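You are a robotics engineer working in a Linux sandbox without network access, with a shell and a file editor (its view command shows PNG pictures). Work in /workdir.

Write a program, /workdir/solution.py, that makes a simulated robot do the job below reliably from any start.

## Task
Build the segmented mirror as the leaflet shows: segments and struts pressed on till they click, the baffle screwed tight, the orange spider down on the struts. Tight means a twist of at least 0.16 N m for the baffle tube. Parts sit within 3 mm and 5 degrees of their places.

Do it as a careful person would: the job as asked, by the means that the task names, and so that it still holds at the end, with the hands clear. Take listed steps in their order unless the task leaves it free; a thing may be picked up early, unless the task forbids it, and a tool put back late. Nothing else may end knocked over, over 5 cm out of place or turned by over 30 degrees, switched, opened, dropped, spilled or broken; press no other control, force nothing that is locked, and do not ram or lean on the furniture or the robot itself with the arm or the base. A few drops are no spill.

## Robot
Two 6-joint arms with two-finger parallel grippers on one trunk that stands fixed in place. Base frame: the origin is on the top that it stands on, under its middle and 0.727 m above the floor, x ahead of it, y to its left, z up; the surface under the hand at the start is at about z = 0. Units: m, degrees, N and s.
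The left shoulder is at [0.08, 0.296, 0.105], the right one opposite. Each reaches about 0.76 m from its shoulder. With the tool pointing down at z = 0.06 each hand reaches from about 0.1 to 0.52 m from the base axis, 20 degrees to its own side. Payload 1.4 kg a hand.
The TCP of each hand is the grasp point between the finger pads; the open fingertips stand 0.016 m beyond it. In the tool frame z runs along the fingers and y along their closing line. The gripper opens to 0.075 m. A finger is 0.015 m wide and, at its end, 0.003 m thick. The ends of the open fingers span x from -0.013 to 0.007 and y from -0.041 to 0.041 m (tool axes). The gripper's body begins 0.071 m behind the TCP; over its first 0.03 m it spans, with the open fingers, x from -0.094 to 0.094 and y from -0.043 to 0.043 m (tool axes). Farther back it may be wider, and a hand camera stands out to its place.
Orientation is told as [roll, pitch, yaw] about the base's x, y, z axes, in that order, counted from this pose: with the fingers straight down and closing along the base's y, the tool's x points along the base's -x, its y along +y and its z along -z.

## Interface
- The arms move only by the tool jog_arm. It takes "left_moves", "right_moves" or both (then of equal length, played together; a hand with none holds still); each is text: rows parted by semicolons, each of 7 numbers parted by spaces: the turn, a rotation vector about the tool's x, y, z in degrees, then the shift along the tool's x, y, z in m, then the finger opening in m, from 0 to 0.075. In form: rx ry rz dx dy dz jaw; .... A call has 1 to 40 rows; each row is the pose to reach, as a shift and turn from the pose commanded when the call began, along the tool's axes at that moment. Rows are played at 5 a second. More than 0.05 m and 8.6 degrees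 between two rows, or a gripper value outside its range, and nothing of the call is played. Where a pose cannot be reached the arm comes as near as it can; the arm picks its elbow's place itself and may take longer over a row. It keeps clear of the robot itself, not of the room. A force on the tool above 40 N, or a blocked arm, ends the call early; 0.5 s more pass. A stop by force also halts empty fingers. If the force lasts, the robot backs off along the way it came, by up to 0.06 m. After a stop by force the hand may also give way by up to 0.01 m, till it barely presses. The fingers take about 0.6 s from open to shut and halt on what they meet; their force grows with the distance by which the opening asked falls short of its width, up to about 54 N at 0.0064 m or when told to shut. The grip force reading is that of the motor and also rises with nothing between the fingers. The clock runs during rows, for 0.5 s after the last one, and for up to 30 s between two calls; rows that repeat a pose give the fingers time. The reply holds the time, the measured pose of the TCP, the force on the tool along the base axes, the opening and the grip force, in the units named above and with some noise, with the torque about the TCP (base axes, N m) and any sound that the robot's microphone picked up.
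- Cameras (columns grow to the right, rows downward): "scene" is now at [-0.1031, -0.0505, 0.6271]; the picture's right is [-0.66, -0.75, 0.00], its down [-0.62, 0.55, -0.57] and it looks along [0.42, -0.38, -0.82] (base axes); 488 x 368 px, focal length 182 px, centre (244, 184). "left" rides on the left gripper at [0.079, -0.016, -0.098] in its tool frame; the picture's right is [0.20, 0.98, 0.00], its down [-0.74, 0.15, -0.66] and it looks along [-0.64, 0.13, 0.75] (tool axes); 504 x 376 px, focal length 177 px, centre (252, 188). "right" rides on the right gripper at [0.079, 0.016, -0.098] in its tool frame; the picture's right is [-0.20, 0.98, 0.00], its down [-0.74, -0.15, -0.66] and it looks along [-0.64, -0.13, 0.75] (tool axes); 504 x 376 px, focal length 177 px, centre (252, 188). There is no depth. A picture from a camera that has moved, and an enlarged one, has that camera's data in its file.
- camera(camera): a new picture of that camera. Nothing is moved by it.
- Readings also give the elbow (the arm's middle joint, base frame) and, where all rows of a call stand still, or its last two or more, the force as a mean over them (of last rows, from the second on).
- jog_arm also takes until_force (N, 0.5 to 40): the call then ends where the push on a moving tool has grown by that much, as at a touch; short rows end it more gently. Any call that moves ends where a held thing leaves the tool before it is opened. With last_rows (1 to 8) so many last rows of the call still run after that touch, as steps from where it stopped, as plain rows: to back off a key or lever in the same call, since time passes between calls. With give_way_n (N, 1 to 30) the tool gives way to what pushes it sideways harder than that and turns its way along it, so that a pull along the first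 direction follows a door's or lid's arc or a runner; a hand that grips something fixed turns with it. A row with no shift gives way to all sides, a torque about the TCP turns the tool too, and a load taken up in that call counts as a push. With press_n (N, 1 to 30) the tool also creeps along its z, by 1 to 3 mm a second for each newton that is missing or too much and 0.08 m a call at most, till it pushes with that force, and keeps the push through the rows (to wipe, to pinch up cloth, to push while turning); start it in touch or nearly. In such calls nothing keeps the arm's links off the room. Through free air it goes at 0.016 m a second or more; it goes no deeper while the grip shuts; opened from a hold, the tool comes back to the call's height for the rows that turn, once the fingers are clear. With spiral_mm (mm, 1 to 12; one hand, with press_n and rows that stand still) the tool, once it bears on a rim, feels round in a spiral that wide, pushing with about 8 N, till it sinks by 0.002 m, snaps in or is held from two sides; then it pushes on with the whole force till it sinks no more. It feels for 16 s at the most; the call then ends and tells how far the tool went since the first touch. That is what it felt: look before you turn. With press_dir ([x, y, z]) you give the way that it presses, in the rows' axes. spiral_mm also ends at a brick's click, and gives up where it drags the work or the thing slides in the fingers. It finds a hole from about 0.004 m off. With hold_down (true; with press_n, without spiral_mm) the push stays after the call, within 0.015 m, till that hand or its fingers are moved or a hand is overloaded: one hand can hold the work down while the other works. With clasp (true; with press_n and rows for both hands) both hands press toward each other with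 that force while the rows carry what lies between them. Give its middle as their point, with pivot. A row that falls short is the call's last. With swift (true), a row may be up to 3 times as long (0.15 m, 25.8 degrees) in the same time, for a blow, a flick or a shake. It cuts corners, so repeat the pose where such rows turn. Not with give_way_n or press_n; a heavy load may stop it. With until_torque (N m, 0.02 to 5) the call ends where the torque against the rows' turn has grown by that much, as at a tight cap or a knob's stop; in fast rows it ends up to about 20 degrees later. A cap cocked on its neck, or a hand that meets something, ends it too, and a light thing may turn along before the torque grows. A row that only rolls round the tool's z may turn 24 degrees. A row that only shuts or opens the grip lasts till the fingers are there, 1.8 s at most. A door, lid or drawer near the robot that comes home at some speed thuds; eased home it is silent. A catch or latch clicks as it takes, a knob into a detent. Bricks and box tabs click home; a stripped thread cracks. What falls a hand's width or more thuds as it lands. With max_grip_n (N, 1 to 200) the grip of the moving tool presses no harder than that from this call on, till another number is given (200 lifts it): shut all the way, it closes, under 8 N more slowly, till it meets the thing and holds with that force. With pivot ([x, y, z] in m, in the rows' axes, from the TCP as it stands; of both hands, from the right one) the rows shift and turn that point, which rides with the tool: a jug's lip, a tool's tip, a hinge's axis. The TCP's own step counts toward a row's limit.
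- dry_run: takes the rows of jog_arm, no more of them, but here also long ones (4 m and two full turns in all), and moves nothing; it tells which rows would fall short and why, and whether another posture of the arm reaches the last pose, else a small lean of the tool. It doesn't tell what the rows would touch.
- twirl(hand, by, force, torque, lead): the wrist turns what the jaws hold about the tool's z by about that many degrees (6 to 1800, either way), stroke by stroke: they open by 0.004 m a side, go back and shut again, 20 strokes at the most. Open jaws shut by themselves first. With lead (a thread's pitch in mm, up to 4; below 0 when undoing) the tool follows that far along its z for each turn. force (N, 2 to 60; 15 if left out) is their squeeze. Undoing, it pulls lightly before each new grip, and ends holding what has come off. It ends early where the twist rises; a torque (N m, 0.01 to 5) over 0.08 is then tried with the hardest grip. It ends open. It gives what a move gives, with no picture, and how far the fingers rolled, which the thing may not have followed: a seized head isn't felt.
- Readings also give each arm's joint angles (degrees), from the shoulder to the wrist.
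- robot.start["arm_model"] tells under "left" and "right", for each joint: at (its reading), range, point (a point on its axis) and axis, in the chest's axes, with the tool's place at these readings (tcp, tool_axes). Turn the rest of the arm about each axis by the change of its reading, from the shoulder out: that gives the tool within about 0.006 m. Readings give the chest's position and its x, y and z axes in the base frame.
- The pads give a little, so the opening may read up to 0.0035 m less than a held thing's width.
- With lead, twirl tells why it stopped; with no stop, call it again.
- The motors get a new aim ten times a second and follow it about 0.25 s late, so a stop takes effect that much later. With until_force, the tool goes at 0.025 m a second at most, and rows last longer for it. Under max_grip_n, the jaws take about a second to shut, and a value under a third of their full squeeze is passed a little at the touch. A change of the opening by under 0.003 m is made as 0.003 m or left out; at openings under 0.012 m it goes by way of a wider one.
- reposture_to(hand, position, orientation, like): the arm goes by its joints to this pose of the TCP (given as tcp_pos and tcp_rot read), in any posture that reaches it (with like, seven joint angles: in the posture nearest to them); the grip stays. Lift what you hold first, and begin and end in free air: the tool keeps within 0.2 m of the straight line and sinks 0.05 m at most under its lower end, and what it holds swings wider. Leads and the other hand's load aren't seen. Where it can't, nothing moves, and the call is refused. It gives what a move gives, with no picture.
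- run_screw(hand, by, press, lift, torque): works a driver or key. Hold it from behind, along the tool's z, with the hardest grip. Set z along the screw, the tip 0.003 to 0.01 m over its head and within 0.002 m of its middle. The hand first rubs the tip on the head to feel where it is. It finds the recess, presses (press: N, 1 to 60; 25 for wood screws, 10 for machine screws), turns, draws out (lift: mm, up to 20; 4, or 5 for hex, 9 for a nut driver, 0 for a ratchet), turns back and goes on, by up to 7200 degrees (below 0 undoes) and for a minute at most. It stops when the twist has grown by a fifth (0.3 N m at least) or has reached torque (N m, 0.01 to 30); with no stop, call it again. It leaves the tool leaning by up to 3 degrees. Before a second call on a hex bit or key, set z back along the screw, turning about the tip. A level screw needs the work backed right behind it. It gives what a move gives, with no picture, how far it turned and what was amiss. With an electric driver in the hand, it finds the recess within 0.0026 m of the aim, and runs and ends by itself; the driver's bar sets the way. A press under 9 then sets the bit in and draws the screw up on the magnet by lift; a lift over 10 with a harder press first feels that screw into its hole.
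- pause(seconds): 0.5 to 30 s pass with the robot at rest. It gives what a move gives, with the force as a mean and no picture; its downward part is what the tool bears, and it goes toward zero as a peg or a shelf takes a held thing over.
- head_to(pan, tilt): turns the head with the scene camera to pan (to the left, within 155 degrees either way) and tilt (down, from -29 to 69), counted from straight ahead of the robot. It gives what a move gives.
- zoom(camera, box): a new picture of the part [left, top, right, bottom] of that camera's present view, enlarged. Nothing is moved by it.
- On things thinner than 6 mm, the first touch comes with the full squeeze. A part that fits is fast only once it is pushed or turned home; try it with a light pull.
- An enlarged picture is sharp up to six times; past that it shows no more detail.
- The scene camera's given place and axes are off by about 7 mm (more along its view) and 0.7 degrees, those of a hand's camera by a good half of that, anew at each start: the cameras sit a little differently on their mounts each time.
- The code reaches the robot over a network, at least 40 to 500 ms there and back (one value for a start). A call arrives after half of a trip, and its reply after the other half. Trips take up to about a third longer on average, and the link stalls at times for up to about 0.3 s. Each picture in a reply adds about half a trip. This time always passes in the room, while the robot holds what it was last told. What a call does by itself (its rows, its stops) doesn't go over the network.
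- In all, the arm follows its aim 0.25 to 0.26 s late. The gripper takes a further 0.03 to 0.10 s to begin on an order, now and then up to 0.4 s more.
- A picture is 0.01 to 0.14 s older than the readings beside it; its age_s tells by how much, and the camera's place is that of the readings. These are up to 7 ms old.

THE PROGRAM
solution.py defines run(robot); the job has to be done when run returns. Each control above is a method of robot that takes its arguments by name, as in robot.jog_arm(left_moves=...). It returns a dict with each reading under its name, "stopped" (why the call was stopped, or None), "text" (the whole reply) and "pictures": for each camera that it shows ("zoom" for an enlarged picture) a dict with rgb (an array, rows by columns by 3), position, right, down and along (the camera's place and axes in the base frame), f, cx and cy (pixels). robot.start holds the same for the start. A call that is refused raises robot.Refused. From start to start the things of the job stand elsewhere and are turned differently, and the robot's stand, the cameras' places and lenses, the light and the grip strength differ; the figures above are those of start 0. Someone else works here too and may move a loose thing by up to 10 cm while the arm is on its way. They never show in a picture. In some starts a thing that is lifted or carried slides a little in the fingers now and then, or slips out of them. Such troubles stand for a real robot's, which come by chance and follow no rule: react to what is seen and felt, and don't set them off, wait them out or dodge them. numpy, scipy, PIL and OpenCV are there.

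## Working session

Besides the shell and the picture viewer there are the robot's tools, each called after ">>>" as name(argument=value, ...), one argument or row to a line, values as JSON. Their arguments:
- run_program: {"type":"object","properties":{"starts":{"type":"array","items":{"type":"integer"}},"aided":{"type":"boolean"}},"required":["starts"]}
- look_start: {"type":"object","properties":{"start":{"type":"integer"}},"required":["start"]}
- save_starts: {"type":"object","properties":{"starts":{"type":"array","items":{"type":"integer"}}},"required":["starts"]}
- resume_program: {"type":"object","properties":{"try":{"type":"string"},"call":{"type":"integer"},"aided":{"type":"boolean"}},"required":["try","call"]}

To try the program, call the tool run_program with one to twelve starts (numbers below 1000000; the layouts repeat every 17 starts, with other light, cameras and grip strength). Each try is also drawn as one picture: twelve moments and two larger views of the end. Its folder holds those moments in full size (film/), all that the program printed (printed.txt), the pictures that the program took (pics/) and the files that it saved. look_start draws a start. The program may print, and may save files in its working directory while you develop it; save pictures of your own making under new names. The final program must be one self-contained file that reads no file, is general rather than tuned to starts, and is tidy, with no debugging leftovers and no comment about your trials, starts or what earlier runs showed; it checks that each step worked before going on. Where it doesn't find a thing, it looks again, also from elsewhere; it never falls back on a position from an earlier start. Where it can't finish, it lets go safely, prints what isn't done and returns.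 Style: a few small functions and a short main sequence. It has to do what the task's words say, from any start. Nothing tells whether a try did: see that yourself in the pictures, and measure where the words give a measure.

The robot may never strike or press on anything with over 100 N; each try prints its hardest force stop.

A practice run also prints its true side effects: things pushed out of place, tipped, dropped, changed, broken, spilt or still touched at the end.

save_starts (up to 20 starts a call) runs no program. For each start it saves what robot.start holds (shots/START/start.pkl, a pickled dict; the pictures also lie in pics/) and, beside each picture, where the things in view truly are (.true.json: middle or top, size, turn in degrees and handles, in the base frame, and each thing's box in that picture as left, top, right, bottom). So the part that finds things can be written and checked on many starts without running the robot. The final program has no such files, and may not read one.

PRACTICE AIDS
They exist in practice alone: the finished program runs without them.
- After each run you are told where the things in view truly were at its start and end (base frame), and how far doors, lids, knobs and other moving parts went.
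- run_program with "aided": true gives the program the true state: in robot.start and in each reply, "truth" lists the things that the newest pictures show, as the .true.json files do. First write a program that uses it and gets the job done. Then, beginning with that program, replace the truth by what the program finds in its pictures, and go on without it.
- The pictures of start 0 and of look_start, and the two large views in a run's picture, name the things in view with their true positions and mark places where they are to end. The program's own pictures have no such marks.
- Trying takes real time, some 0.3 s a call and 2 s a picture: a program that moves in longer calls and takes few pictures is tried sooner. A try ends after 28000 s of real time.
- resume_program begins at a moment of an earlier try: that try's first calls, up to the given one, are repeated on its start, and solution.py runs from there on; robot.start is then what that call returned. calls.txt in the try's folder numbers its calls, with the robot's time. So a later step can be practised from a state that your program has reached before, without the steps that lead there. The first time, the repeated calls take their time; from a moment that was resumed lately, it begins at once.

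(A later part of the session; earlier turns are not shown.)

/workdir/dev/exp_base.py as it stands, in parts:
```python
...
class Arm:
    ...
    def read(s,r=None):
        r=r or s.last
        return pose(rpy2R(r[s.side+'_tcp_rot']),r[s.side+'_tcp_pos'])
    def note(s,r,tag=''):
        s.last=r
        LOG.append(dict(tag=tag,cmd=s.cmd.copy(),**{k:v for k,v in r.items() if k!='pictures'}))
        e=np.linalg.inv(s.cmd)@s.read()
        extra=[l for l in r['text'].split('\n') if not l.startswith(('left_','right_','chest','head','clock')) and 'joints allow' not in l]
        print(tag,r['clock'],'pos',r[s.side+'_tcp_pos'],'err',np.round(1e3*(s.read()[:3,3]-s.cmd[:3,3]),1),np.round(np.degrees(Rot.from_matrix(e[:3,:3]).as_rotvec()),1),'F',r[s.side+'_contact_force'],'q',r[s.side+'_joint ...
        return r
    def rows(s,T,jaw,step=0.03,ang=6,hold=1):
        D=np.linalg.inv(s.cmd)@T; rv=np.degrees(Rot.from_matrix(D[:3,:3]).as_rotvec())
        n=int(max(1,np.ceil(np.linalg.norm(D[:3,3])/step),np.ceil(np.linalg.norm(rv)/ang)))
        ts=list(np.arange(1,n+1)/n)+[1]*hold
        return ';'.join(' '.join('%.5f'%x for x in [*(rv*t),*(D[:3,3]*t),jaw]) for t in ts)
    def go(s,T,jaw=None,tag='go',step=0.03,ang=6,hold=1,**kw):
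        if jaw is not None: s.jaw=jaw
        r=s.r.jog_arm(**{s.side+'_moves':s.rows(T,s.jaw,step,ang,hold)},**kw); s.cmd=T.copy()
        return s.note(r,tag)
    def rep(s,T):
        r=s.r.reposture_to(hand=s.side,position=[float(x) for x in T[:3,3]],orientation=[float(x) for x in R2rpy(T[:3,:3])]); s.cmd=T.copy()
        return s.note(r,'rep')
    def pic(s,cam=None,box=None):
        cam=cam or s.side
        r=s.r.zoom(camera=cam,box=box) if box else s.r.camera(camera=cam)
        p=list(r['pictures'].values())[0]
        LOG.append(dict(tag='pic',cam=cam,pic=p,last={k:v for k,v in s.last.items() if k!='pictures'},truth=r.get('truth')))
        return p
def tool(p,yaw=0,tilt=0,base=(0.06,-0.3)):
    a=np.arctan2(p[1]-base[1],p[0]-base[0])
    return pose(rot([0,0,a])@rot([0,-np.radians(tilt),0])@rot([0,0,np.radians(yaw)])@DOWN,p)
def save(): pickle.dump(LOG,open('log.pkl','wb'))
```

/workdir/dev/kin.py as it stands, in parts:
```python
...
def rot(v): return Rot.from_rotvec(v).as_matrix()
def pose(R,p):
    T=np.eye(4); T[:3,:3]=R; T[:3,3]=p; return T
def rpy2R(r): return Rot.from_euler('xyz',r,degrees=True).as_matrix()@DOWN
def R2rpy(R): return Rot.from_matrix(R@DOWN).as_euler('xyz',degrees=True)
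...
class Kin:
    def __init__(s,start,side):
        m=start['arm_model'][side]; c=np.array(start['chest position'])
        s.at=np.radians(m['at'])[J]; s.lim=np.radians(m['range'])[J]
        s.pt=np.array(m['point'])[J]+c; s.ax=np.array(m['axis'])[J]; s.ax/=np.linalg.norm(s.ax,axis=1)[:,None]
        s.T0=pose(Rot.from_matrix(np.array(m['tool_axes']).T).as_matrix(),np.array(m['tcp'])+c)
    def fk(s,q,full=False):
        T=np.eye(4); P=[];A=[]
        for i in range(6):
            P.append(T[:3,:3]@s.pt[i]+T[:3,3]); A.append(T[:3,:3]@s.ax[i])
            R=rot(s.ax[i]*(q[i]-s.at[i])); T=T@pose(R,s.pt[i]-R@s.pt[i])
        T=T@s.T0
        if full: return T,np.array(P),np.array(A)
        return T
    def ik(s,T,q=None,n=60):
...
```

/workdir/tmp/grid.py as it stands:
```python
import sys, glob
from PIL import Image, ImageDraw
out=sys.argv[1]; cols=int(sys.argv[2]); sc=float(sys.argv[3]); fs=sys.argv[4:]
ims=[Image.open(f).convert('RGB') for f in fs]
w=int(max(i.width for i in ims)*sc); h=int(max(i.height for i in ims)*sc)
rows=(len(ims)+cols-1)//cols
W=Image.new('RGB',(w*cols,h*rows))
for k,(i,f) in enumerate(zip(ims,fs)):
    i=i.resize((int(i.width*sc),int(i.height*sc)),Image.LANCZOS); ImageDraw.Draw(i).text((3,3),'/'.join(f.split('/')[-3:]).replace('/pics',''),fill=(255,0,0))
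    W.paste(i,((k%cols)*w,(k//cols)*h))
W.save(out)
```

View /workdir/tmp/a.png

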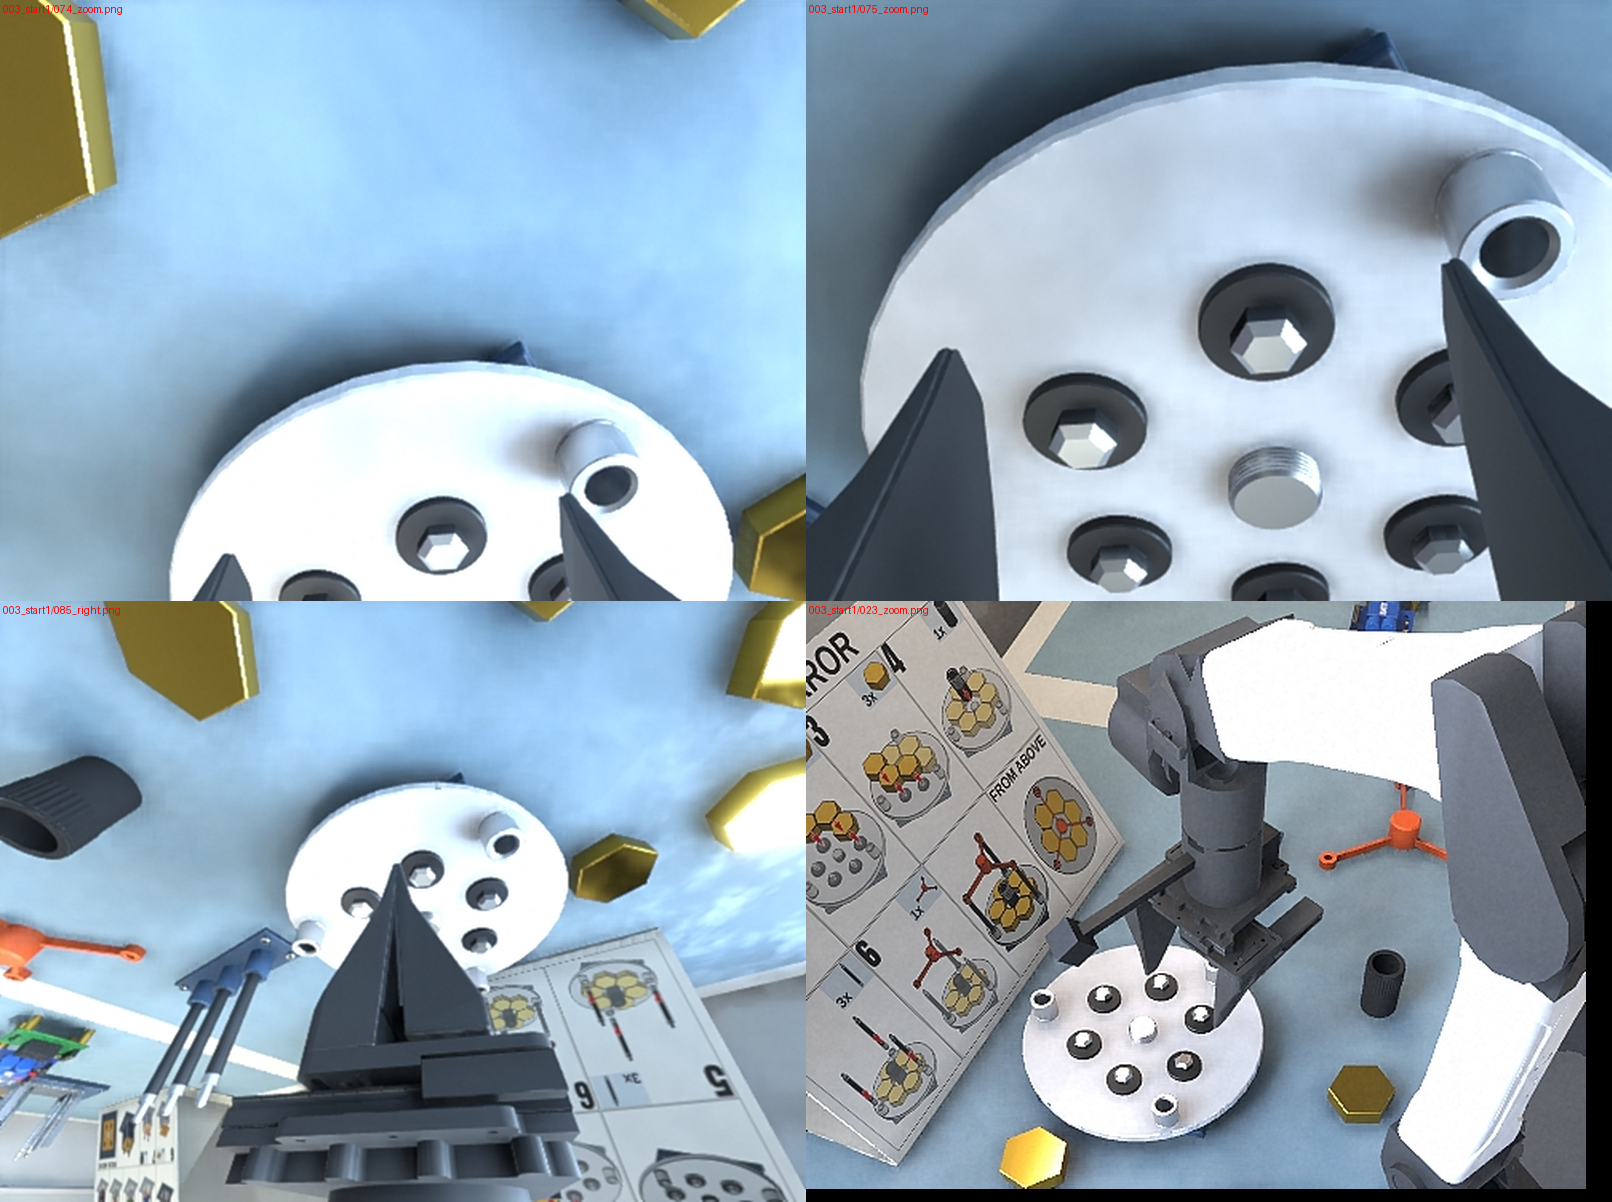

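```bash
cd /workdir; cat > dev/vis0.py <<'E'
import numpy as np, cv2, pickle, json
from scipy.optimize import least_squares
from scipy.ndimage import map_coordinates
from kin import *
class View:
    def __init__(s,p):
        s.rgb=np.asarray(p['rgb']); s.f=p['f']; s.c=np.array([p['cx']-.5,p['cy']-.5])
        s.T=pose(Rot.from_matrix(np.array([p['right'],p['down'],p['along']]).T).as_matrix(),p['position'])
        s.gray=cv2.GaussianBlur(s.rgb.astype('f4').mean(2),(0,0),0.7)
    def proj(s,P,T=None):
        T=s.T if T is None else T
        C=(np.asarray(P)-T[:3,3])@T[:3,:3]
        return s.f*C[...,:2]/C[...,2:]+s.c
    def ray(s,uv,T=None):
        T=s.T if T is None else T
        uv=np.asarray(uv,float); return np.concatenate([(uv-s.c)/s.f,np.ones(uv.shape[:-1]+(1,))],-1)@T[:3,:3].T
    def onz(s,uv,z,T=None):
        T=s.T if T is None else T
        d=s.ray(uv,T); return T[:3,3]+d*((z-T[2,3])/d[...,2:])
def loadpic(fn):
    p=json.load(open(fn.replace('.png','.json'))); p['rgb']=cv2.imread(fn)[...,::-1].copy(); return View(p)
def delta(x): return pose(rot(x[3:6]),x[:3])
def show(v,pts,fn=None,sc=2,cols=None):
    im=cv2.resize(v.rgb,None,fx=sc,fy=sc,interpolation=cv2.INTER_CUBIC)
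    for k,P in enumerate(pts):
        col=(cols or [(255,0,0),(0,255,0),(255,0,255),(0,255,255),(255,255,0)]*5)[k]
        for u in P:
            if np.all(np.abs(u)<5000): cv2.circle(im,tuple(np.round(((u+.5)*sc-.5)*16).astype(int)),14,col,-1,cv2.LINE_AA,4)
    if fn: cv2.imwrite(fn,im[...,::-1])
    return im
E
cat > tmp/init.py <<'E'
import sys; sys.path.insert(0,'dev')
from vis0 import *
v=loadpic('runs/002_start1/pics/006_zoom.png')
# hand-picked from the 1.5x montage (offset 732)
pads=np.array([(1031,208),(1146,185),(1226,250),(1193,345),(1072,371),(991,301)],float); pads[:,0]-=732; pads/=1.5
socks=np.array([(907,208),(1257,135),(1153,420)],float); socks[:,0]-=732; socks/=1.5
for z in (0.03,0.04,0.05):
    P=v.onz(pads,z); c=P.mean(0); print(z,c,np.linalg.norm(P-c,axis=1),np.degrees(np.arctan2(*(P-c)[:,1::-1].T)))
    for h in (0.012,0.016,0.02):
        S=v.onz(socks,z+h); print('  ',h,S.mean(0)-c,np.linalg.norm((S-S.mean(0)),axis=1),np.degrees(np.arctan2(*(S-S.mean(0))[:,1::-1].T)))
    rim=np.array([(868,285),(1351,275),(1120,98),(1100,487)],float); rim[:,0]-=732; rim/=1.5
    print('  rim',np.linalg.norm((v.onz(rim,z-0.003)-c)[:,:2],axis=1))
E
python3 tmp/init.py
```

```text
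0.03 [ 0.33209267 -0.17947196  0.03      ] [0.05168316 0.05084229 0.05080512 0.05155975 0.05065042 0.05115304] [  15.20182149  -44.6680364  -104.94271246 -164.64037346  135.58111476
   75.32165817]
   0.012 [ 0.00428273 -0.00169123  0.012     ] [0.08926358 0.08857727 0.08831482] [ 45.56023206 -74.89134037 165.72092624]
   0.016 [ 0.00128669 -0.00068976  0.016     ] [0.08864818 0.0879666  0.08770596] [ 45.56023206 -74.89134037 165.72092624]
   0.02 [-0.00170935  0.00031171  0.02      ] [0.08803278 0.08735593 0.0870971 ] [ 45.56023206 -74.89134037 165.72092624]
  rim [0.10333546 0.10272207 0.10289882 0.1024093 ]
0.04 [ 0.32482667 -0.17704758  0.04      ] [0.05081043 0.04998376 0.04994722 0.0506891  0.04979513 0.05028926] [  15.20182149  -44.6680364  -104.94271246 -164.64037346  135.58111476
   75.32165817]
   0.012 [ 0.00405863 -0.00161194  0.012     ] [0.08772508 0.0870506  0.08679267] [ 45.56023206 -74.89134037 165.72092624]
   0.016 [ 0.00106259 -0.00061047  0.016     ] [0.08710968 0.08643993 0.08618381] [ 45.56023206 -74.89134037 165.72092624]
   0.02 [-0.00193344  0.000391    0.02      ] [0.08649429 0.08582927 0.08557496] [ 45.56023206 -74.89134037 165.72092624]
  rim [0.10160602 0.10098923 0.10120798 0.10065074]
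0.05 [ 0.31756067 -0.17462319  0.05      ] [0.04993769 0.04912523 0.04908931 0.04981845 0.04893984 0.04942548] [  15.20182149  -44.6680364  -104.94271246 -164.64037346  135.58111476
   75.32165817]
   0.012 [ 0.00383454 -0.00153265  0.012     ] [0.08618659 0.08552393 0.08527053] [ 45.56023206 -74.89134037 165.72092624]
   0.016 [ 0.0008385  -0.00053118  0.016     ] [0.08557119 0.08491327 0.08466167] [ 45.56023206 -74.89134037 165.72092624]
   0.02 [-0.00215754  0.00047029  0.02      ] [0.08495579 0.0843026  0.08405281] [ 45.56023206 -74.89134037 165.72092624]
  rim [0.0998766  0.09925641 0.09951714 0.09889219]
```

```bash
cd /workdir; cat > dev/ba.py <<'E'
import sys; sys.path.insert(0,'dev')
from vis0 import *
G0=dict(rp=0.0125,hp=0.003,Rs=0.089,hs=0.019,rh=0.0064,Rr=0.104,hr=-0.006,hr2=-0.001)
Rp=0.052
def ring(c,r,z_near,z_far,cam,n):
    a=np.arange(n)*2*np.pi/n; N=np.c_[np.cos(a),np.sin(a),0*a]
    P=np.r_[c,0]+r*N; near=((cam-P)*N).sum(1)>0
    P[:,2]=np.where(near,z_near,z_far); return P,N,near
def model(g,cam,near0=None):
    Ps=[];Ns=[];pol=[];nears=[];kind=[]
    def add(c,r,zn,zf,n,p,k):
        P,N,near=ring(np.array(c),r,zn,zf,cam,n); Ps.append(P);Ns.append(N);pol.append(np.full(n,p));kind.append(np.full(n,k))
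    for k in range(6):
        a=np.radians(30+60*k); add((Rp*np.cos(a),Rp*np.sin(a)),g['rp'],0,g['hp'],36,1,0)
    for k in range(3):
        a=np.radians(120*k); add((g['Rs']*np.cos(a),g['Rs']*np.sin(a)),g['rh'],g['hs'],g['hs'],24,1,1)
    add((0,0),g['Rr'],g['hr'],g['hr2'],120,-1,2)
    return np.vstack(Ps),np.vstack(Ns),np.concatenate(pol),np.concatenate(kind)
def search(v,T,P,N,pol,rng,thr=12):
    u=v.proj(P,T); t=v.proj(P+1e-4*np.cross([0,0,1],N),T)-u; n=np.c_[t[:,1],-t[:,0]]; n/=np.linalg.norm(n,axis=1)[:,None]+1e-12
    n*=np.sign(((v.proj(P+1e-4*N,T)-u)*n).sum(1))[:,None]
    s=np.arange(-rng-1,rng+1.01,0.25); S=u[:,None]+s[None,:,None]*n[:,None]
    I=map_coordinates(v.gray,[S[...,1],S[...,0]],order=1,cval=np.nan)
    D=np.nan_to_num((I[:,8:]-I[:,:-8])*pol[:,None]/2,nan=-1e3); k=D.argmax(1); ok=(D.max(1)>thr)&(k>0)&(k<D.shape[1]-1)&np.isfinite(I).all(1)
    k=np.clip(k,1,D.shape[1]-2); i=np.arange(len(k)); a,b,c=D[i,k-1],D[i,k],D[i,k+1]
    off=s[4:-4][k]+0.25*0.5*(a-c)/(a-2*b+c-1e-9)
    return u+off[:,None]*n,n,ok
def fitpose(v,T,g,rngs=(10,6,4,2,2)):
    for rng in rngs:
        P,N,pol,kind=model(g,T[:3,3]); m,n,ok=search(v,T,P,N,pol,rng)
        f=lambda x:((v.proj(P[ok],T@delta(x))-m[ok])*n[ok]).sum(1)
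        r=least_squares(f,np.zeros(6),loss='cauchy',f_scale=max(0.3,rng/5),x_scale=[1e-3]*3+[1e-2]*3); T=T@delta(r.x)
    return T,ok.sum(),np.median(np.abs(r.fun))
def coarse(v,Tp,g,span=0.04):
    # search a shift in the plate plane and a yaw so that pads are dark
    best=None; T0=np.linalg.inv(Tp)@v.T
    a=np.radians(30+60*np.arange(6)); C=Rp*np.c_[np.cos(a),np.sin(a),0*a]; b=np.arange(8)*np.pi/4; B=np.c_[np.cos(b),np.sin(b),0*b]
    Pin=(C[:,None]+0.010*B).reshape(-1,3); Pout=(C[:,None]+0.018*B).reshape(-1,3)
    d=np.arange(-span,span,0.002); D=np.stack(np.meshgrid(d,d,[0]),-1).reshape(-1,3)
    for yaw in np.radians(np.arange(-9,10,3)):
      for dz in (-0.01,0,0.01):
        R=rot([0,0,yaw]); D[:,2]=dz
        def samp(P):
            u=v.proj(D[:,None]+P@R.T,T0); return map_coordinates(v.gray,[u[...,1],u[...,0]],order=1,cval=100).mean(1)
        sc=samp(Pout)-samp(Pin); i=sc.argmax()
        if best is None or sc[i]>best[0]: best=(sc[i],pose(R,D[i]))
    return np.linalg.inv(best[1])@T0
if __name__=='__main__':
    import glob
    fs=[f for f in sorted(glob.glob('runs/003_start1/pics/*.png')) if '000_' not in f and '015' not in f and '085' not in f and '082' not in f and '080' not in f]+['runs/002_start1/pics/006_zoom.png']
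    vs=[loadpic(f) for f in fs]; Tp=pose(rot([0,0,np.radians(45.4)]),[0.338,-0.181,0.022])
    g=dict(G0); Ts=[]
    for f,v in zip(fs,vs):
        T,n,e=fitpose(v,coarse(v,Tp,g),g,(4,4,3,2,2) if v.f<200 else (8,6,4,2,2)); Ts.append(T); print(f,n,round(e,2))
    keys=list(g)
    for it in range(4):
        obs=[]
        for v,T in zip(vs,Ts):
            P,N,pol,kind=model(g,T[:3,3]); obs.append(search(v,T,P,N,pol,2 if v.f<200 else 3))
        def res(x):
            gg=dict(zip(keys,x[:len(keys)])); out=[]
            for i,(v,T,(m,n,ok)) in enumerate(zip(vs,Ts,obs)):
                P=model(gg,T[:3,3])[0]
                out.append(((v.proj(P[ok],T@delta(x[len(keys)+6*i:][:6]))-m[ok])*n[ok]).sum(1))
            return np.concatenate(out)
        r=least_squares(res,np.r_[[g[k] for k in keys],np.zeros(6*len(vs))],loss='cauchy',f_scale=0.3,x_scale=1e-3,max_nfev=12)
        g=dict(zip(keys,r.x[:len(keys)])); Ts=[T@delta(r.x[len(keys)+6*i:][:6]) for i,T in enumerate(Ts)]
        print({k:round(1e3*x,2) for k,x in g.items()},np.median(np.abs(r.fun)))
    pickle.dump((fs,Ts,g),open('tmp/ba.pkl','wb'))
    for f,v,T in zip(fs,vs,Ts):
        W=v.T@np.linalg.inv(T); print(f[-13:],np.round(W[:3,3]*1e3,1),np.round(Rot.from_matrix(W[:3,:3]).as_euler('xyz',degrees=True),2))
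    ims=[show(vs[i],[vs[i].proj(model(g,Ts[i][:3,3])[0],Ts[i])],sc=1.5)[:550,:730] for i in (2,6,-3,-1)]
    cv2.imwrite('tmp/a.png',np.vstack([np.hstack(ims[:2]),np.hstack(ims[2:])])[...,::-1])
E
time python3 dev/ba.py
```

```text
runs/003_start1/pics/004_right.png 319 0.62
runs/003_start1/pics/007_right.png 255 0.38
runs/003_start1/pics/009_right.png 208 0.29
runs/003_start1/pics/011_right.png 281 0.75
runs/003_start1/pics/014_right.png 214 0.43
runs/003_start1/pics/017_right.png 242 0.58
runs/003_start1/pics/020_right.png 216 0.47
runs/003_start1/pics/022_right.png 200 0.4
runs/003_start1/pics/023_zoom.png 306 0.6
runs/003_start1/pics/026_right.png 222 0.28
runs/003_start1/pics/028_right.png 247 0.45
runs/003_start1/pics/030_right.png 252 0.49
runs/003_start1/pics/031_zoom.png 280 0.61
runs/003_start1/pics/034_right.png 254 0.56
runs/003_start1/pics/036_right.png 267 0.46
runs/003_start1/pics/073_right.png 275 0.44
runs/003_start1/pics/074_zoom.png 98 0.36
runs/003_start1/pics/075_zoom.png 91 0.51
runs/003_start1/pics/077_right.png 236 0.39
runs/002_start1/pics/006_zoom.png 202 0.28
{'rp': np.float64(14.56), 'hp': np.float64(3.45), 'Rs': np.float64(90.17), 'hs': np.float64(19.25), 'rh': np.float64(6.44), 'Rr': np.float64(104.64), 'hr': np.float64(-8.23), 'hr2': np.float64(-0.35)} 0.22729018262010076
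{'rp': np.float64(14.7), 'hp': np.float64(3.41), 'Rs': np.float64(90.13), 'hs': np.float64(18.5), 'rh': np.float64(6.22), 'Rr': np.float64(104.69), 'hr': np.float64(-8.32), 'hr2': np.float64(-0.57)} 0.18773276708973527
{'rp': np.float64(14.71), 'hp': np.float64(3.44), 'Rs': np.float64(90.08), 'hs': np.float64(18.49), 'rh': np.float64(6.17), 'Rr': np.float64(104.71), 'hr': np.float64(-8.38), 'hr2': np.float64(-0.57)} 0.1865712156935299
{'rp': np.float64(14.71), 'hp': np.float64(3.45), 'Rs': np.float64(90.08), 'hs': np.float64(18.51), 'rh': np.float64(6.17), 'Rr': np.float64(104.7), 'hr': np.float64(-8.37), 'hr2': np.float64(-0.56)} 0.18810321106141303
004_right.png [ 332.1 -190.4   32.7] [ 1.23  2.41 45.36]
007_right.png [ 333.9 -189.8   32.6] [ 1.05  2.3  45.33]
009_right.png [ 335.1 -190.4   34.1] [ 1.14  2.21 44.94]
011_right.png [ 337.2 -193.    33.8] [ 1.19  2.32 45.14]
014_right.png [ 340.3 -192.4   32.6] [ 1.24  2.29 45.22]
017_right.png [ 334.6 -190.6   33.7] [ 1.14  2.21 44.87]
020_right.png [ 333.6 -186.4   33. ] [ 1.29  2.36 44.89]
022_right.png [ 335.3 -183.4   31.3] [ 1.42  2.6  44.87]
/023_zoom.png [ 340.6 -182.3   16.7] [ 0.46 -0.13 45.47]
026_right.png [ 333.8 -189.1   33.8] [ 1.17  2.21 45.22]
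028_right.png [ 332.7 -189.9   28.5] [ 1.06  2.13 45.07]
030_right.png [ 333.7 -189.9   23.1] [ 1.14  2.03 44.83]
/031_zoom.png [ 340.5 -182.3   16.8] [ 0.4  -0.06 45.4 ]
034_right.png [ 330.5 -191.3   27.2] [ 1.15  2.02 45.04]
036_right.png [ 334.  -190.4   31.7] [ 0.99  2.46 45.12]
073_right.png [ 334.4 -191.1   32.2] [ 0.96  2.43 45.04]
/074_zoom.png [ 334.6 -191.2   31.7] [ 1.26  2.38 45.14]
/075_zoom.png [ 334.7 -191.4   31.7] [ 1.15  2.39 45.02]
077_right.png [ 334.5 -191.6   32. ] [ 1.06  2.42 44.96]
/006_zoom.png [ 340.4 -182.2   16.9] [ 0.5  -0.11 45.51]
real	0m36.040s
user	0m42.048s
sys	0m1.004s
```

View /workdir/tmp/a.png

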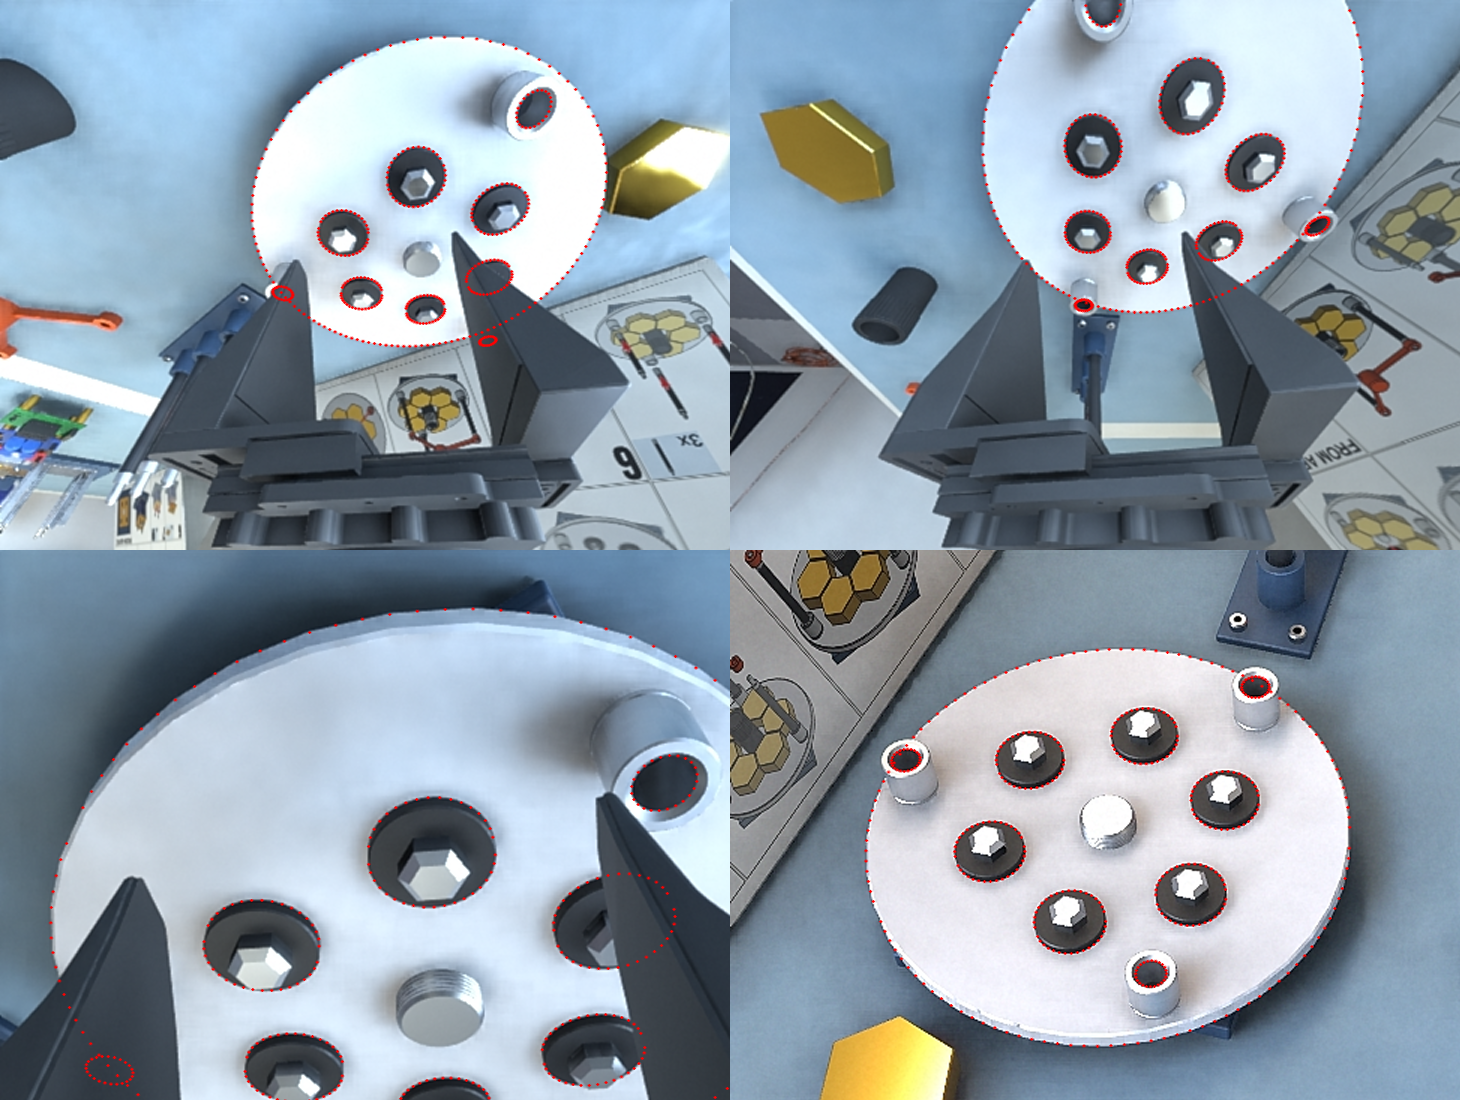

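```bash
cd /workdir; cat > dev/cal0.py <<'E'
import sys; sys.path.insert(0,'dev')
from vis0 import *
fs,Ts,g=pickle.load(open('tmp/ba.pkl','rb'))
st=pickle.load(open('shots/1/start.pkl','rb')); k=Kin(st,'right')
v0=View(st['pictures']['right']); T0=pose(rpy2R(st['right_tcp_rot']),st['right_tcp_pos']); M=np.linalg.inv(T0)@v0.T
print(M, np.linalg.inv(k.T0)@v0.T)
M=np.linalg.inv(k.T0)@v0.T
data=[]
for f,T in zip(fs,Ts):
    if 'right' in f:
        v=loadpic(f); q,e=k.ik(v.T@np.linalg.inv(M)); data.append((q,T))
def grav(q):
    T,P,A=k.fk(q,True); ms=[((P[1]+P[2])/2,1.4,1),((P[2]+P[3])/2,1.0,2),(P[4],0.5,3),((P[5]+T[:3,3])/2,0.9,5)]
    return np.array([sum(np.cross(c-P[i],[0,0,-9.8*m])@A[i] for c,m,j in ms if j>=i) for i in range(6)])
for useg in (0,1):
    def res(x,pr=True):
        Tp=pose(rot([0,0,x[3]]),x[:3]); out=[]
        for q,T in data:
            C=k.fk(q+x[4:10]+useg*x[16:22]*grav(q))@delta(x[10:16])@M
            E=(C@np.linalg.inv(T))   # plate as seen
            out.append(np.r_[(E[:3,3]-Tp[:3,3])/3e-4,Rot.from_matrix(E[:3,:3]@Tp[:3,:3].T).as_rotvec()/2e-3])
        if not pr: return np.array(out)
        return np.r_[np.ravel(out),x[4:10]/0.04,x[10:13]/0.004,x[13:16]/0.007,x[16:]/0.01,(x[:3]-[.34,-.182,.02])/0.007]
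    r=least_squares(res,np.r_[.34,-.182,.02,0.79,np.zeros(18)],x_scale=1e-3)
    x=r.x; print('plate',x[:3],np.degrees(x[3]),'dq',np.degrees(x[4:10]).round(2),'mount',(x[10:13]*1e3).round(1),np.degrees(x[13:16]).round(2),'sag',np.degrees(x[16:]).round(2))
    print((res(x,False)*np.array([.3]*3+[.115]*3)).round(2))
E
python3 dev/cal0.py
```

```text
[[-0.20180103 -0.73810925 -0.64379429  0.07894121]
 [ 0.97942552 -0.15302549 -0.13156307  0.01621645]
 [-0.00140902 -0.65709812  0.75380374 -0.09906327]
 [ 0.          0.          0.          1.        ]] [[-0.20214772 -0.73787438 -0.64395473  0.07866192]
 [ 0.97935355 -0.15345058 -0.13160373  0.0160207 ]
 [-0.00170821 -0.65726275  0.75365958 -0.09914515]
 [ 0.          0.          0.          1.        ]]
plate [ 0.34836952 -0.18004651  0.03055952] 45.85127206494945 dq [ 0.82 -0.45  0.37 -2.85  0.04  0.02] mount [-3.9  0.8  3.3] [-0.09  0.44 -0.01] sag [0. 0. 0. 0. 0. 0.]
[[-0.4   0.11  0.01 -0.06  0.21  0.29]
 [-0.41  0.72 -0.13 -0.02  0.03  0.27]
 [ 0.3  -0.72  0.32  0.03  0.   -0.12]
 [ 0.35 -0.32  0.49 -0.05  0.05  0.07]
 [ 0.41  0.55  0.43  0.07 -0.19  0.14]
 [ 0.46 -0.65 -0.04  0.04  0.01 -0.2 ]
 [ 0.15 -0.54 -0.4   0.06  0.04 -0.17]
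 [ 0.43 -0.5  -0.81 -0.02 -0.02 -0.2 ]
 [-0.32  0.75  0.1   0.04  0.02  0.16]
 [-0.17  0.36 -0.16  0.03 -0.11  0.03]
 [-0.05  0.13 -0.35  0.16 -0.13 -0.19]
 [ 0.34 -0.01 -0.12  0.17 -0.12  0.  ]
 [-0.62  0.77 -0.03 -0.08  0.14  0.05]
 [-0.26 -0.06  0.48 -0.08  0.09 -0.03]
 [-0.19 -0.59  0.24 -0.    0.16 -0.11]]
plate [ 0.3457887  -0.18105591  0.02772506] 45.868985918778364 dq [ 0.78 -1.39  2.41 -3.09  0.03 -0.04] mount [-4.2  0.9  5.3] [-0.09  0.36 -0.01] sag [ 0.    0.06 -0.25  0.58 -0.39  0.  ]
[[-0.02  0.31 -0.04 -0.03  0.13  0.29]
 [-0.27  0.74 -0.2   0.   -0.03  0.27]
 [ 0.26 -0.69  0.23  0.04  0.   -0.12]
 [ 0.34 -0.53  0.45 -0.04  0.06  0.07]
 [ 0.08  0.01  0.39  0.05 -0.15  0.15]
 [ 0.54 -0.59 -0.1   0.05  0.   -0.2 ]
 [ 0.04 -0.29 -0.43  0.07  0.05 -0.17]
 [-0.09 -0.19 -0.83 -0.02  0.03 -0.2 ]
 [-0.25  0.84  0.04  0.05  0.01  0.16]
 [-0.27  0.36  0.1  -0.01 -0.04  0.03]
 [ 0.06  0.17 -0.14  0.08  0.02 -0.2 ]
 [-0.01 -0.14  0.1   0.11 -0.01  0.  ]
 [-0.39  0.72 -0.11 -0.04  0.04  0.05]
 [-0.04 -0.1   0.39 -0.03 -0.01 -0.03]
 [ 0.02 -0.62  0.15  0.05  0.06 -0.1 ]]
```

```bash
cd /workdir; cat > tmp/f.py <<'E'
import sys; sys.path.insert(0,'dev')
from kin import *
import pickle
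st=pickle.load(open('shots/1/start.pkl','rb')); k=Kin(st,'right'); cam=st['pictures']['scene']['position']
for p in ([0.22,-0.25,0.3],[0.3,-0.2,0.32],[0.2,-0.15,0.3]):
  p=np.array(p); d=(p-cam)/np.linalg.norm(p-cam); u=np.cross(d,[0,0,1]); u/=np.linalg.norm(u); w=np.cross(d,u)
  for name in 'yx':
    for sg in (1,-1):
      for a in range(0,360,30):
        z=np.cos(np.radians(a))*u+np.sin(np.radians(a))*w
        if name=='y': y=sg*d; x=np.cross(y,z)
        else: x=sg*d; y=np.cross(z,x)
        R=np.c_[x,y,z]; q,e=k.ik(pose(R,p),np.radians([0,-20,100,0,90,0]))
        if e<1e-3: print(p,name,sg,a,z.round(2),np.degrees(q).round(0),R2rpy(R).round(1))
E
python3 tmp/f.py
```

```text
[ 0.3  -0.2   0.32] y -1 180 [ 0.38  0.92 -0.  ] [-18. -31. 129.  -8.   5.  35.] [ 90.  -54.9 -22.4]
[ 0.3  -0.2   0.32] y -1 210 [0.6  0.69 0.41] [-16. -33. 159. -83.  34.  81.] [125.5 -45.1 -67.5]
[ 0.3  -0.2   0.32] x 1 180 [ 0.38  0.92 -0.  ] [-16. -46. 137.  -1.   7. -55.] [-90.  -35.1 157.6]
[ 0.3  -0.2   0.32] x 1 210 [0.6  0.69 0.41] [ -1. -58. 164. -51.  46. -25.] [-120.   -35.1  157.6]
[ 0.2  -0.15  0.3 ] y -1 180 [ 0.36  0.93 -0.  ] [ -9. -57. 142.   5.  12.  45.] [ 90.  -44.7 -20.9]
[ 0.2  -0.15  0.3 ] y -1 210 [0.64 0.68 0.35] [  7. -85. 163. -14.  53.  66.] [116.4 -37.6 -60. ]
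[ 0.2  -0.15  0.3 ] x 1 180 [ 0.36  0.93 -0.  ] [  6. -71. 141.  21.  27. -45.] [-90.  -45.3 159.1]
[ 0.2  -0.15  0.3 ] x 1 210 [0.64 0.68 0.35] [ 85. -86. 162. -12. 125. -56.] [-120.   -45.3  159.1]
```

```bash
cd /workdir; cat > tmp/e.py <<'E'
def box(p,P,half):
    c=(np.array(P)-p['position']); u=p['f']*(c@p['right'])/(c@p['along'])+p['cx']; v=p['f']*(c@p['down'])/(c@p['along'])+p['cy']
    return [int(u-half*4/3),int(v-half),int(u+half*4/3),int(v+half)]
def run(robot):
    a=Arm(robot,'right')
    a.rep(tool([0.3,-0.36,0.2],0,25))
    a.rep(tool([0.3,-0.3,0.3],0,70))
    for r in ([90,-44.7,-20.9],[-90,-45.3,159.1]):
        T=pose(rpy2R(r),[0.2,-0.15,0.3]); a.rep(T); a.go(T,hold=3)
        p=a.pic('scene')
        a.pic('scene',box(p,T[:3,:3]@[0,0,-0.12]+T[:3,3],90))
        a.pic('scene',box(p,T[:3,:3]@[0,0,-0.03]+T[:3,3],31))
    a.go(T,jaw=0.012,hold=4); a.pic('scene',box(p,T[:3,:3]@[0,0,-0.03]+T[:3,3],31))
    a.rep(tool([0.3,-0.3,0.3],0,70))
    a.rep(tool([0.3,-0.3,0.17],0,20))
    T=tool([0.32,-0.19,0.07],0,0); a.go(T)
    for j in (0.075,0.05,0.025,0):
        a.go(T,jaw=j,hold=4); a.pic(); a.pic(box=[168,130,336,256])
    save()
E
cat dev/kin.py dev/exp_base.py tmp/e.py > solution.py
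```

```text
(no output)
```

>>> run_program(
  starts=[1],
  aided=true,
)

```text
start 1: the program crashed; ended at 3 s after 3 calls; force stops 0; side effects: none; picture: runs/004_start1/film.png
truly, at the start (base frame, m): secondary mirror spider middle [0.429, -0.556, 0.014], turned 114.0 degrees; mirror segment middle [0.282, -0.052, 0.008], turned -124.0 degrees; mirror segment middle [0.219, 0.014, 0.008], turned -151.0 degrees; mirror segment middle [0.2, -0.321, 0.008], turned 29.0 degrees; mirror segment middle [0.149, -0.048, 0.008], turned 2.0 degrees; mirror segment middle [-0.042, -0.1, 0.008], turned -137.0 degrees; mirror segment middle [0.139, -0.179, 0.008], turned -74.0 degrees; baffle tube middle [0.279, -0.395, 0.028], turned 179.0 degrees; carbon strut middle [0.442, -0.329, 0.069], turned -45.0 degrees; carbon strut middle [0.477, -0.364, 0.069], turned -45.0 degrees; carbon strut middle [0.513, -0.4, 0.069], turned -45.0 degrees; leaflet middle [0.542, -0.062, 0.133], turned -53.0 degrees
truly, at the end (base frame, m): secondary mirror spider middle [0.429, -0.556, 0.014], turned 114.0 degrees; mirror segment middle [0.282, -0.052, 0.008], turned -124.0 degrees; mirror segment middle [0.219, 0.014, 0.008], turned -151.0 degrees; mirror segment middle [0.2, -0.321, 0.008], turned 29.0 degrees; mirror segment middle [0.149, -0.048, 0.008], turned 2.0 degrees; mirror segment middle [-0.042, -0.1, 0.008], turned -137.0 degrees; mirror segment middle [0.139, -0.179, 0.008], turned -74.0 degrees; baffle tube middle [0.279, -0.395, 0.028], turned 179.0 degrees; carbon strut middle [0.442, -0.329, 0.069], turned -45.0 degrees; carbon strut middle [0.477, -0.364, 0.069], turned -45.0 degrees; carbon strut middle [0.513, -0.4, 0.069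], turned -45.0 degrees; leaflet middle [0.542, -0.062, 0.133], turned -53.0 degrees
rep 1.3 pos [0.3007, -0.3598, 0.199] err [ 0.7  0.2 -1. ] [-0.3  0.4 -0.4] F [0.4, -1.2, -0.5] q [-14.0, -15.9, 0.0, 101.9, 69.4, 89.8, -0.4] w 0.075 0.0 None []
rep 2.6 pos [0.2999, -0.2998, 0.2996] err [-0.1  0.2 -0.4] [-0.   0.2 -0.5] F [-0.2, 1.5, 3.1] q [0.3, -48.4, 0.0, 117.4, 41.2, 90.3, -0.4] w 0.075 0.1 None []
Traceback (most recent call last):
  File "solution.py", line 79, in run
    T=pose(rpy2R(r),[0.2,-0.15,0.3]); a.rep(T); a.go(T,hold=3)
                                      ~~~~~^^^
  File "solution.py", line 59, in rep
    r=s.r.reposture_to(hand=s.side,position=[float(x) for x in T[:3,3]],orientation=[float(x) for x in R2rpy(T[:3,:3])]); s.cmd=T.copy()
Refused: it found no way there; nothing moved
```

```bash
cd /workdir; cat >> dev/exp_base.py <<'E'
def goq(a,k,q1,tag='goq'):
    q0=k.ik(a.cmd,np.radians(a.last[a.side+'_joint angles'])[J])[0]
    n=int(np.ceil(np.degrees(np.abs(q1-q0).sum())/7))+1
    Ts=[k.fk(q0+(q1-q0)*t) for t in np.arange(1,n+1)/n]
    while Ts:
        part,Ts=Ts[:38],Ts[38:]; rows=[]
        for T in part+[part[-1]]*2:
            D=np.linalg.inv(a.cmd)@T; rows.append(' '.join('%.5f'%x for x in [*np.degrees(Rot.from_matrix(D[:3,:3]).as_rotvec()),*D[:3,3],a.jaw]))
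        r=a.r.jog_arm(**{a.side+'_moves':';'.join(rows)}); a.cmd=part[-1]; a.note(r,tag)
E
python3 - <<'E'
s=open('/workdir/tmp/e.py').read()
s=s.replace("a.rep(T); a.go(T,hold=3)","goq(a,k,k.ik(T,np.radians([0,-20,100,0,90,0]))[0])").replace("a=Arm(robot,'right')","a=Arm(robot,'right'); k=Kin(robot.start,'right')")
s=s.replace("    a.rep(tool([0.3,-0.3,0.3],0,70))\n    a.rep(tool([0.3,-0.3,0.17],0,20))","    goq(a,k,np.radians([0,-48,117,41,90,0]))\n    a.rep(tool([0.3,-0.3,0.17],0,20))")
open('/workdir/tmp/e.py','w').write(s)
E
cat dev/kin.py dev/exp_base.py tmp/e.py > solution.py
```

```text
(no output)
```

>>> run_program(
  starts=[1],
  aided=true,
)

```text
start 1: the program ran to its end; ended at 39 s after 27 calls; force stops 0; side effects: none; picture: runs/005_start1/film.png
truly, at the start (base frame, m): secondary mirror spider middle [0.429, -0.556, 0.014], turned 114.0 degrees; mirror segment middle [0.282, -0.052, 0.008], turned -124.0 degrees; mirror segment middle [0.219, 0.014, 0.008], turned -151.0 degrees; mirror segment middle [0.2, -0.321, 0.008], turned 29.0 degrees; mirror segment middle [0.149, -0.048, 0.008], turned 2.0 degrees; mirror segment middle [-0.042, -0.1, 0.008], turned -137.0 degrees; mirror segment middle [0.139, -0.179, 0.008], turned -74.0 degrees; baffle tube middle [0.279, -0.395, 0.028], turned 179.0 degrees; carbon strut middle [0.442, -0.329, 0.069], turned -45.0 degrees; carbon strut middle [0.477, -0.364, 0.069], turned -45.0 degrees; carbon strut middle [0.513, -0.4, 0.069], turned -45.0 degrees; leaflet middle [0.542, -0.062, 0.133], turned -53.0 degrees
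truly, at the end (base frame, m): secondary mirror spider middle [0.429, -0.556, 0.014], turned 114.0 degrees; mirror segment middle [0.282, -0.052, 0.008], turned -124.0 degrees; mirror segment middle [0.219, 0.014, 0.008], turned -151.0 degrees; mirror segment middle [0.2, -0.321, 0.008], turned 29.0 degrees; mirror segment middle [0.149, -0.048, 0.008], turned 2.0 degrees; mirror segment middle [-0.042, -0.1, 0.008], turned -137.0 degrees; mirror segment middle [0.139, -0.179, 0.008], turned -74.0 degrees; baffle tube middle [0.279, -0.395, 0.028], turned 179.0 degrees; carbon strut middle [0.442, -0.329, 0.069], turned -45.0 degrees; carbon strut middle [0.477, -0.364, 0.069], turned -45.0 degrees; carbon strut middle [0.513, -0.4, 0.069], turned -45.0 degrees; leaflet middle [0.542, -0.062, 0.133], turned -53.0 degrees
rep 1.3 pos [0.3007, -0.3598, 0.199] err [ 0.7  0.2 -1. ] [-0.3  0.4 -0.4] F [0.4, -1.2, -0.5] q [-14.0, -15.9, 0.0, 101.9, 69.4, 89.8, -0.4] w 0.075 0.0 None []
rep 2.6 pos [0.2999, -0.2998, 0.2996] err [-0.1  0.2 -0.4] [-0.   0.2 -0.5] F [-0.2, 1.5, 3.1] q [0.3, -48.4, 0.0, 117.4, 41.2, 90.3, -0.4] w 0.075 0.1 None []
goq 9.7 pos [0.2005, -0.1503, 0.3006] err [ 0.5 -0.3  0.6] [ 0.4 -0.2  0.1] F [-0.2, -0.7, 1.6] q [-8.5, -57.0, 0.0, 141.3, 6.3, 12.8, 44.7] w 0.075 0.1 None []
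goq 16.2 pos [0.1993, -0.1504, 0.2999] err [-0.7 -0.4 -0.1] [-0.1 -0.2 -0.1] F [0.8, -0.6, -0.8] q [5.3, -71.6, 0.0, 141.0, 20.3, 26.0, -44.6] w 0.075 0.1 None []
go 19.1 pos [0.1989, -0.1498, 0.3005] err [-1.1  0.2  0.5] [ 0.2 -0.1 -0.2] F [1.3, -1.8, -0.9] q [6.3, -71.8, 0.0, 141.0, 20.4, 27.1, -44.5] w 0.0115 0.1 None []
goq 25.9 pos [0.3008, -0.2997, 0.3024] err [-0.8  0.2  0.5] [-0.1 -0.4 -0.4] F [-0.5, -1.5, -3.0] q [0.2, -48.4, 0.0, 117.2, 40.8, 90.1, -0.3] w 0.0115 0.1 None []
rep 27.2 pos [0.2997, -0.3002, 0.1697] err [-0.3 -0.2 -0.3] [-0.1 -0.1 -0. ] F [-3.1, -0.2, -3.3] q [-0.2, -15.1, 0.0, 107.3, 67.7, 89.8, -0.1] w 0.0115 0.1 None []
go 29.3 pos [0.3195, -0.1935, 0.0701] err [-0.5 -3.5  0.1] [0.3 0.1 0.4] F [-3.4, -1.2, -0.2] q [22.5, 12.7, 0.0, 103.0, 64.4, 90.3, 0.0] w 0.0115 0.1 None []
go 31.4 pos [0.3199, -0.1926, 0.0699] err [-0.1 -2.6 -0.1] [ 0.2 -0.1  0.2] F [1.4, 0.3, 0.0] q [22.6, 12.7, 0.0, 103.0, 64.2, 90.2, -0.1] w 0.075 0.1 None []
go 33.8 pos [0.3202, -0.1921, 0.07] err [ 0.2 -2.1  0. ] [ 0.3 -0.1  0.1] F [-3.6, -0.6, -0.8] q [22.7, 12.8, 0.0, 102.9, 64.2, 90.3, -0.1] w 0.0499 0.1 None []
go 36.2 pos [0.3207, -0.1924, 0.0697] err [ 0.7 -2.4 -0.3] [0.1 0.  0.2] F [-3.1, -0.1, -0.3] q [22.5, 13.0, 0.0, 102.7, 64.3, 90.1, -0.2] w 0.0251 0.0 None []
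go 38.7 pos [0.3207, -0.1922, 0.0697] err [ 0.7 -2.2 -0.3] [0.2 0.  0. ] F [-1.7, -0.5, 0.2] q [22.6, 13.0, 0.0, 102.7, 64.3, 90.2, -0.3] w 0.0 45.7 None []
```

```bash
cd /workdir; cat > tmp/g.py <<'E'
import sys; sys.path.insert(0,'dev')
from vis0 import *
L=pickle.load(open('runs/005_start1/log.pkl','rb')); P=[l for l in L if l['tag']=='pic']
# scene camera correction from the plate
tiles=[]
for i,ax,ext,res in ((1,0,0.16,0.0005),(4,1,0.16,0.0005),(2,0,0.064,0.0002),(5,1,0.064,0.0002)):
    l=P[i]; v=View(l['pic']); T=pose(rpy2R(l['last']['right_tcp_rot']),l['last']['right_tcp_pos'])
    a=np.arange(-ext,ext,res); zc=-0.12 if ext>0.1 else -0.035
    A,Z=np.meshgrid(a,a+zc); Q=np.zeros(A.shape+(3,)); Q[...,ax]=A; Q[...,2]=Z
    u=v.proj(Q@T[:3,:3].T+T[:3,3]).astype('f4'); im=cv2.remap(v.rgb,u[...,0],u[...,1],cv2.INTER_CUBIC)
    im=(255*(im/255.)**0.6).astype('u1').copy()
    st=0.05 if ext>0.1 else 0.01
    for g in np.arange(-0.3,0.3,st):
        x=int(round((g+ext)/res)); y=int(round((g+ext-zc)/res)); c=(255,0,0) if abs(g)<1e-6 else (255,255,0)
        im[::6,x:x+1]=c if 0<=x else im[::6,x:x+1]
        if y>=0: im[y:y+1,::6]=c
    tiles.append(im[:640,:640])
cv2.imwrite('tmp/a.png',np.vstack([np.hstack(tiles[:2]),np.hstack(tiles[2:])])[...,::-1])
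E
python3 tmp/g.py;  R=runs/005_start1; python3 tmp/grid.py tmp/b.png 3 1.1 $(ls $R/pics/*zoom.png | tail -n 6)
```

```text
(no output)
```

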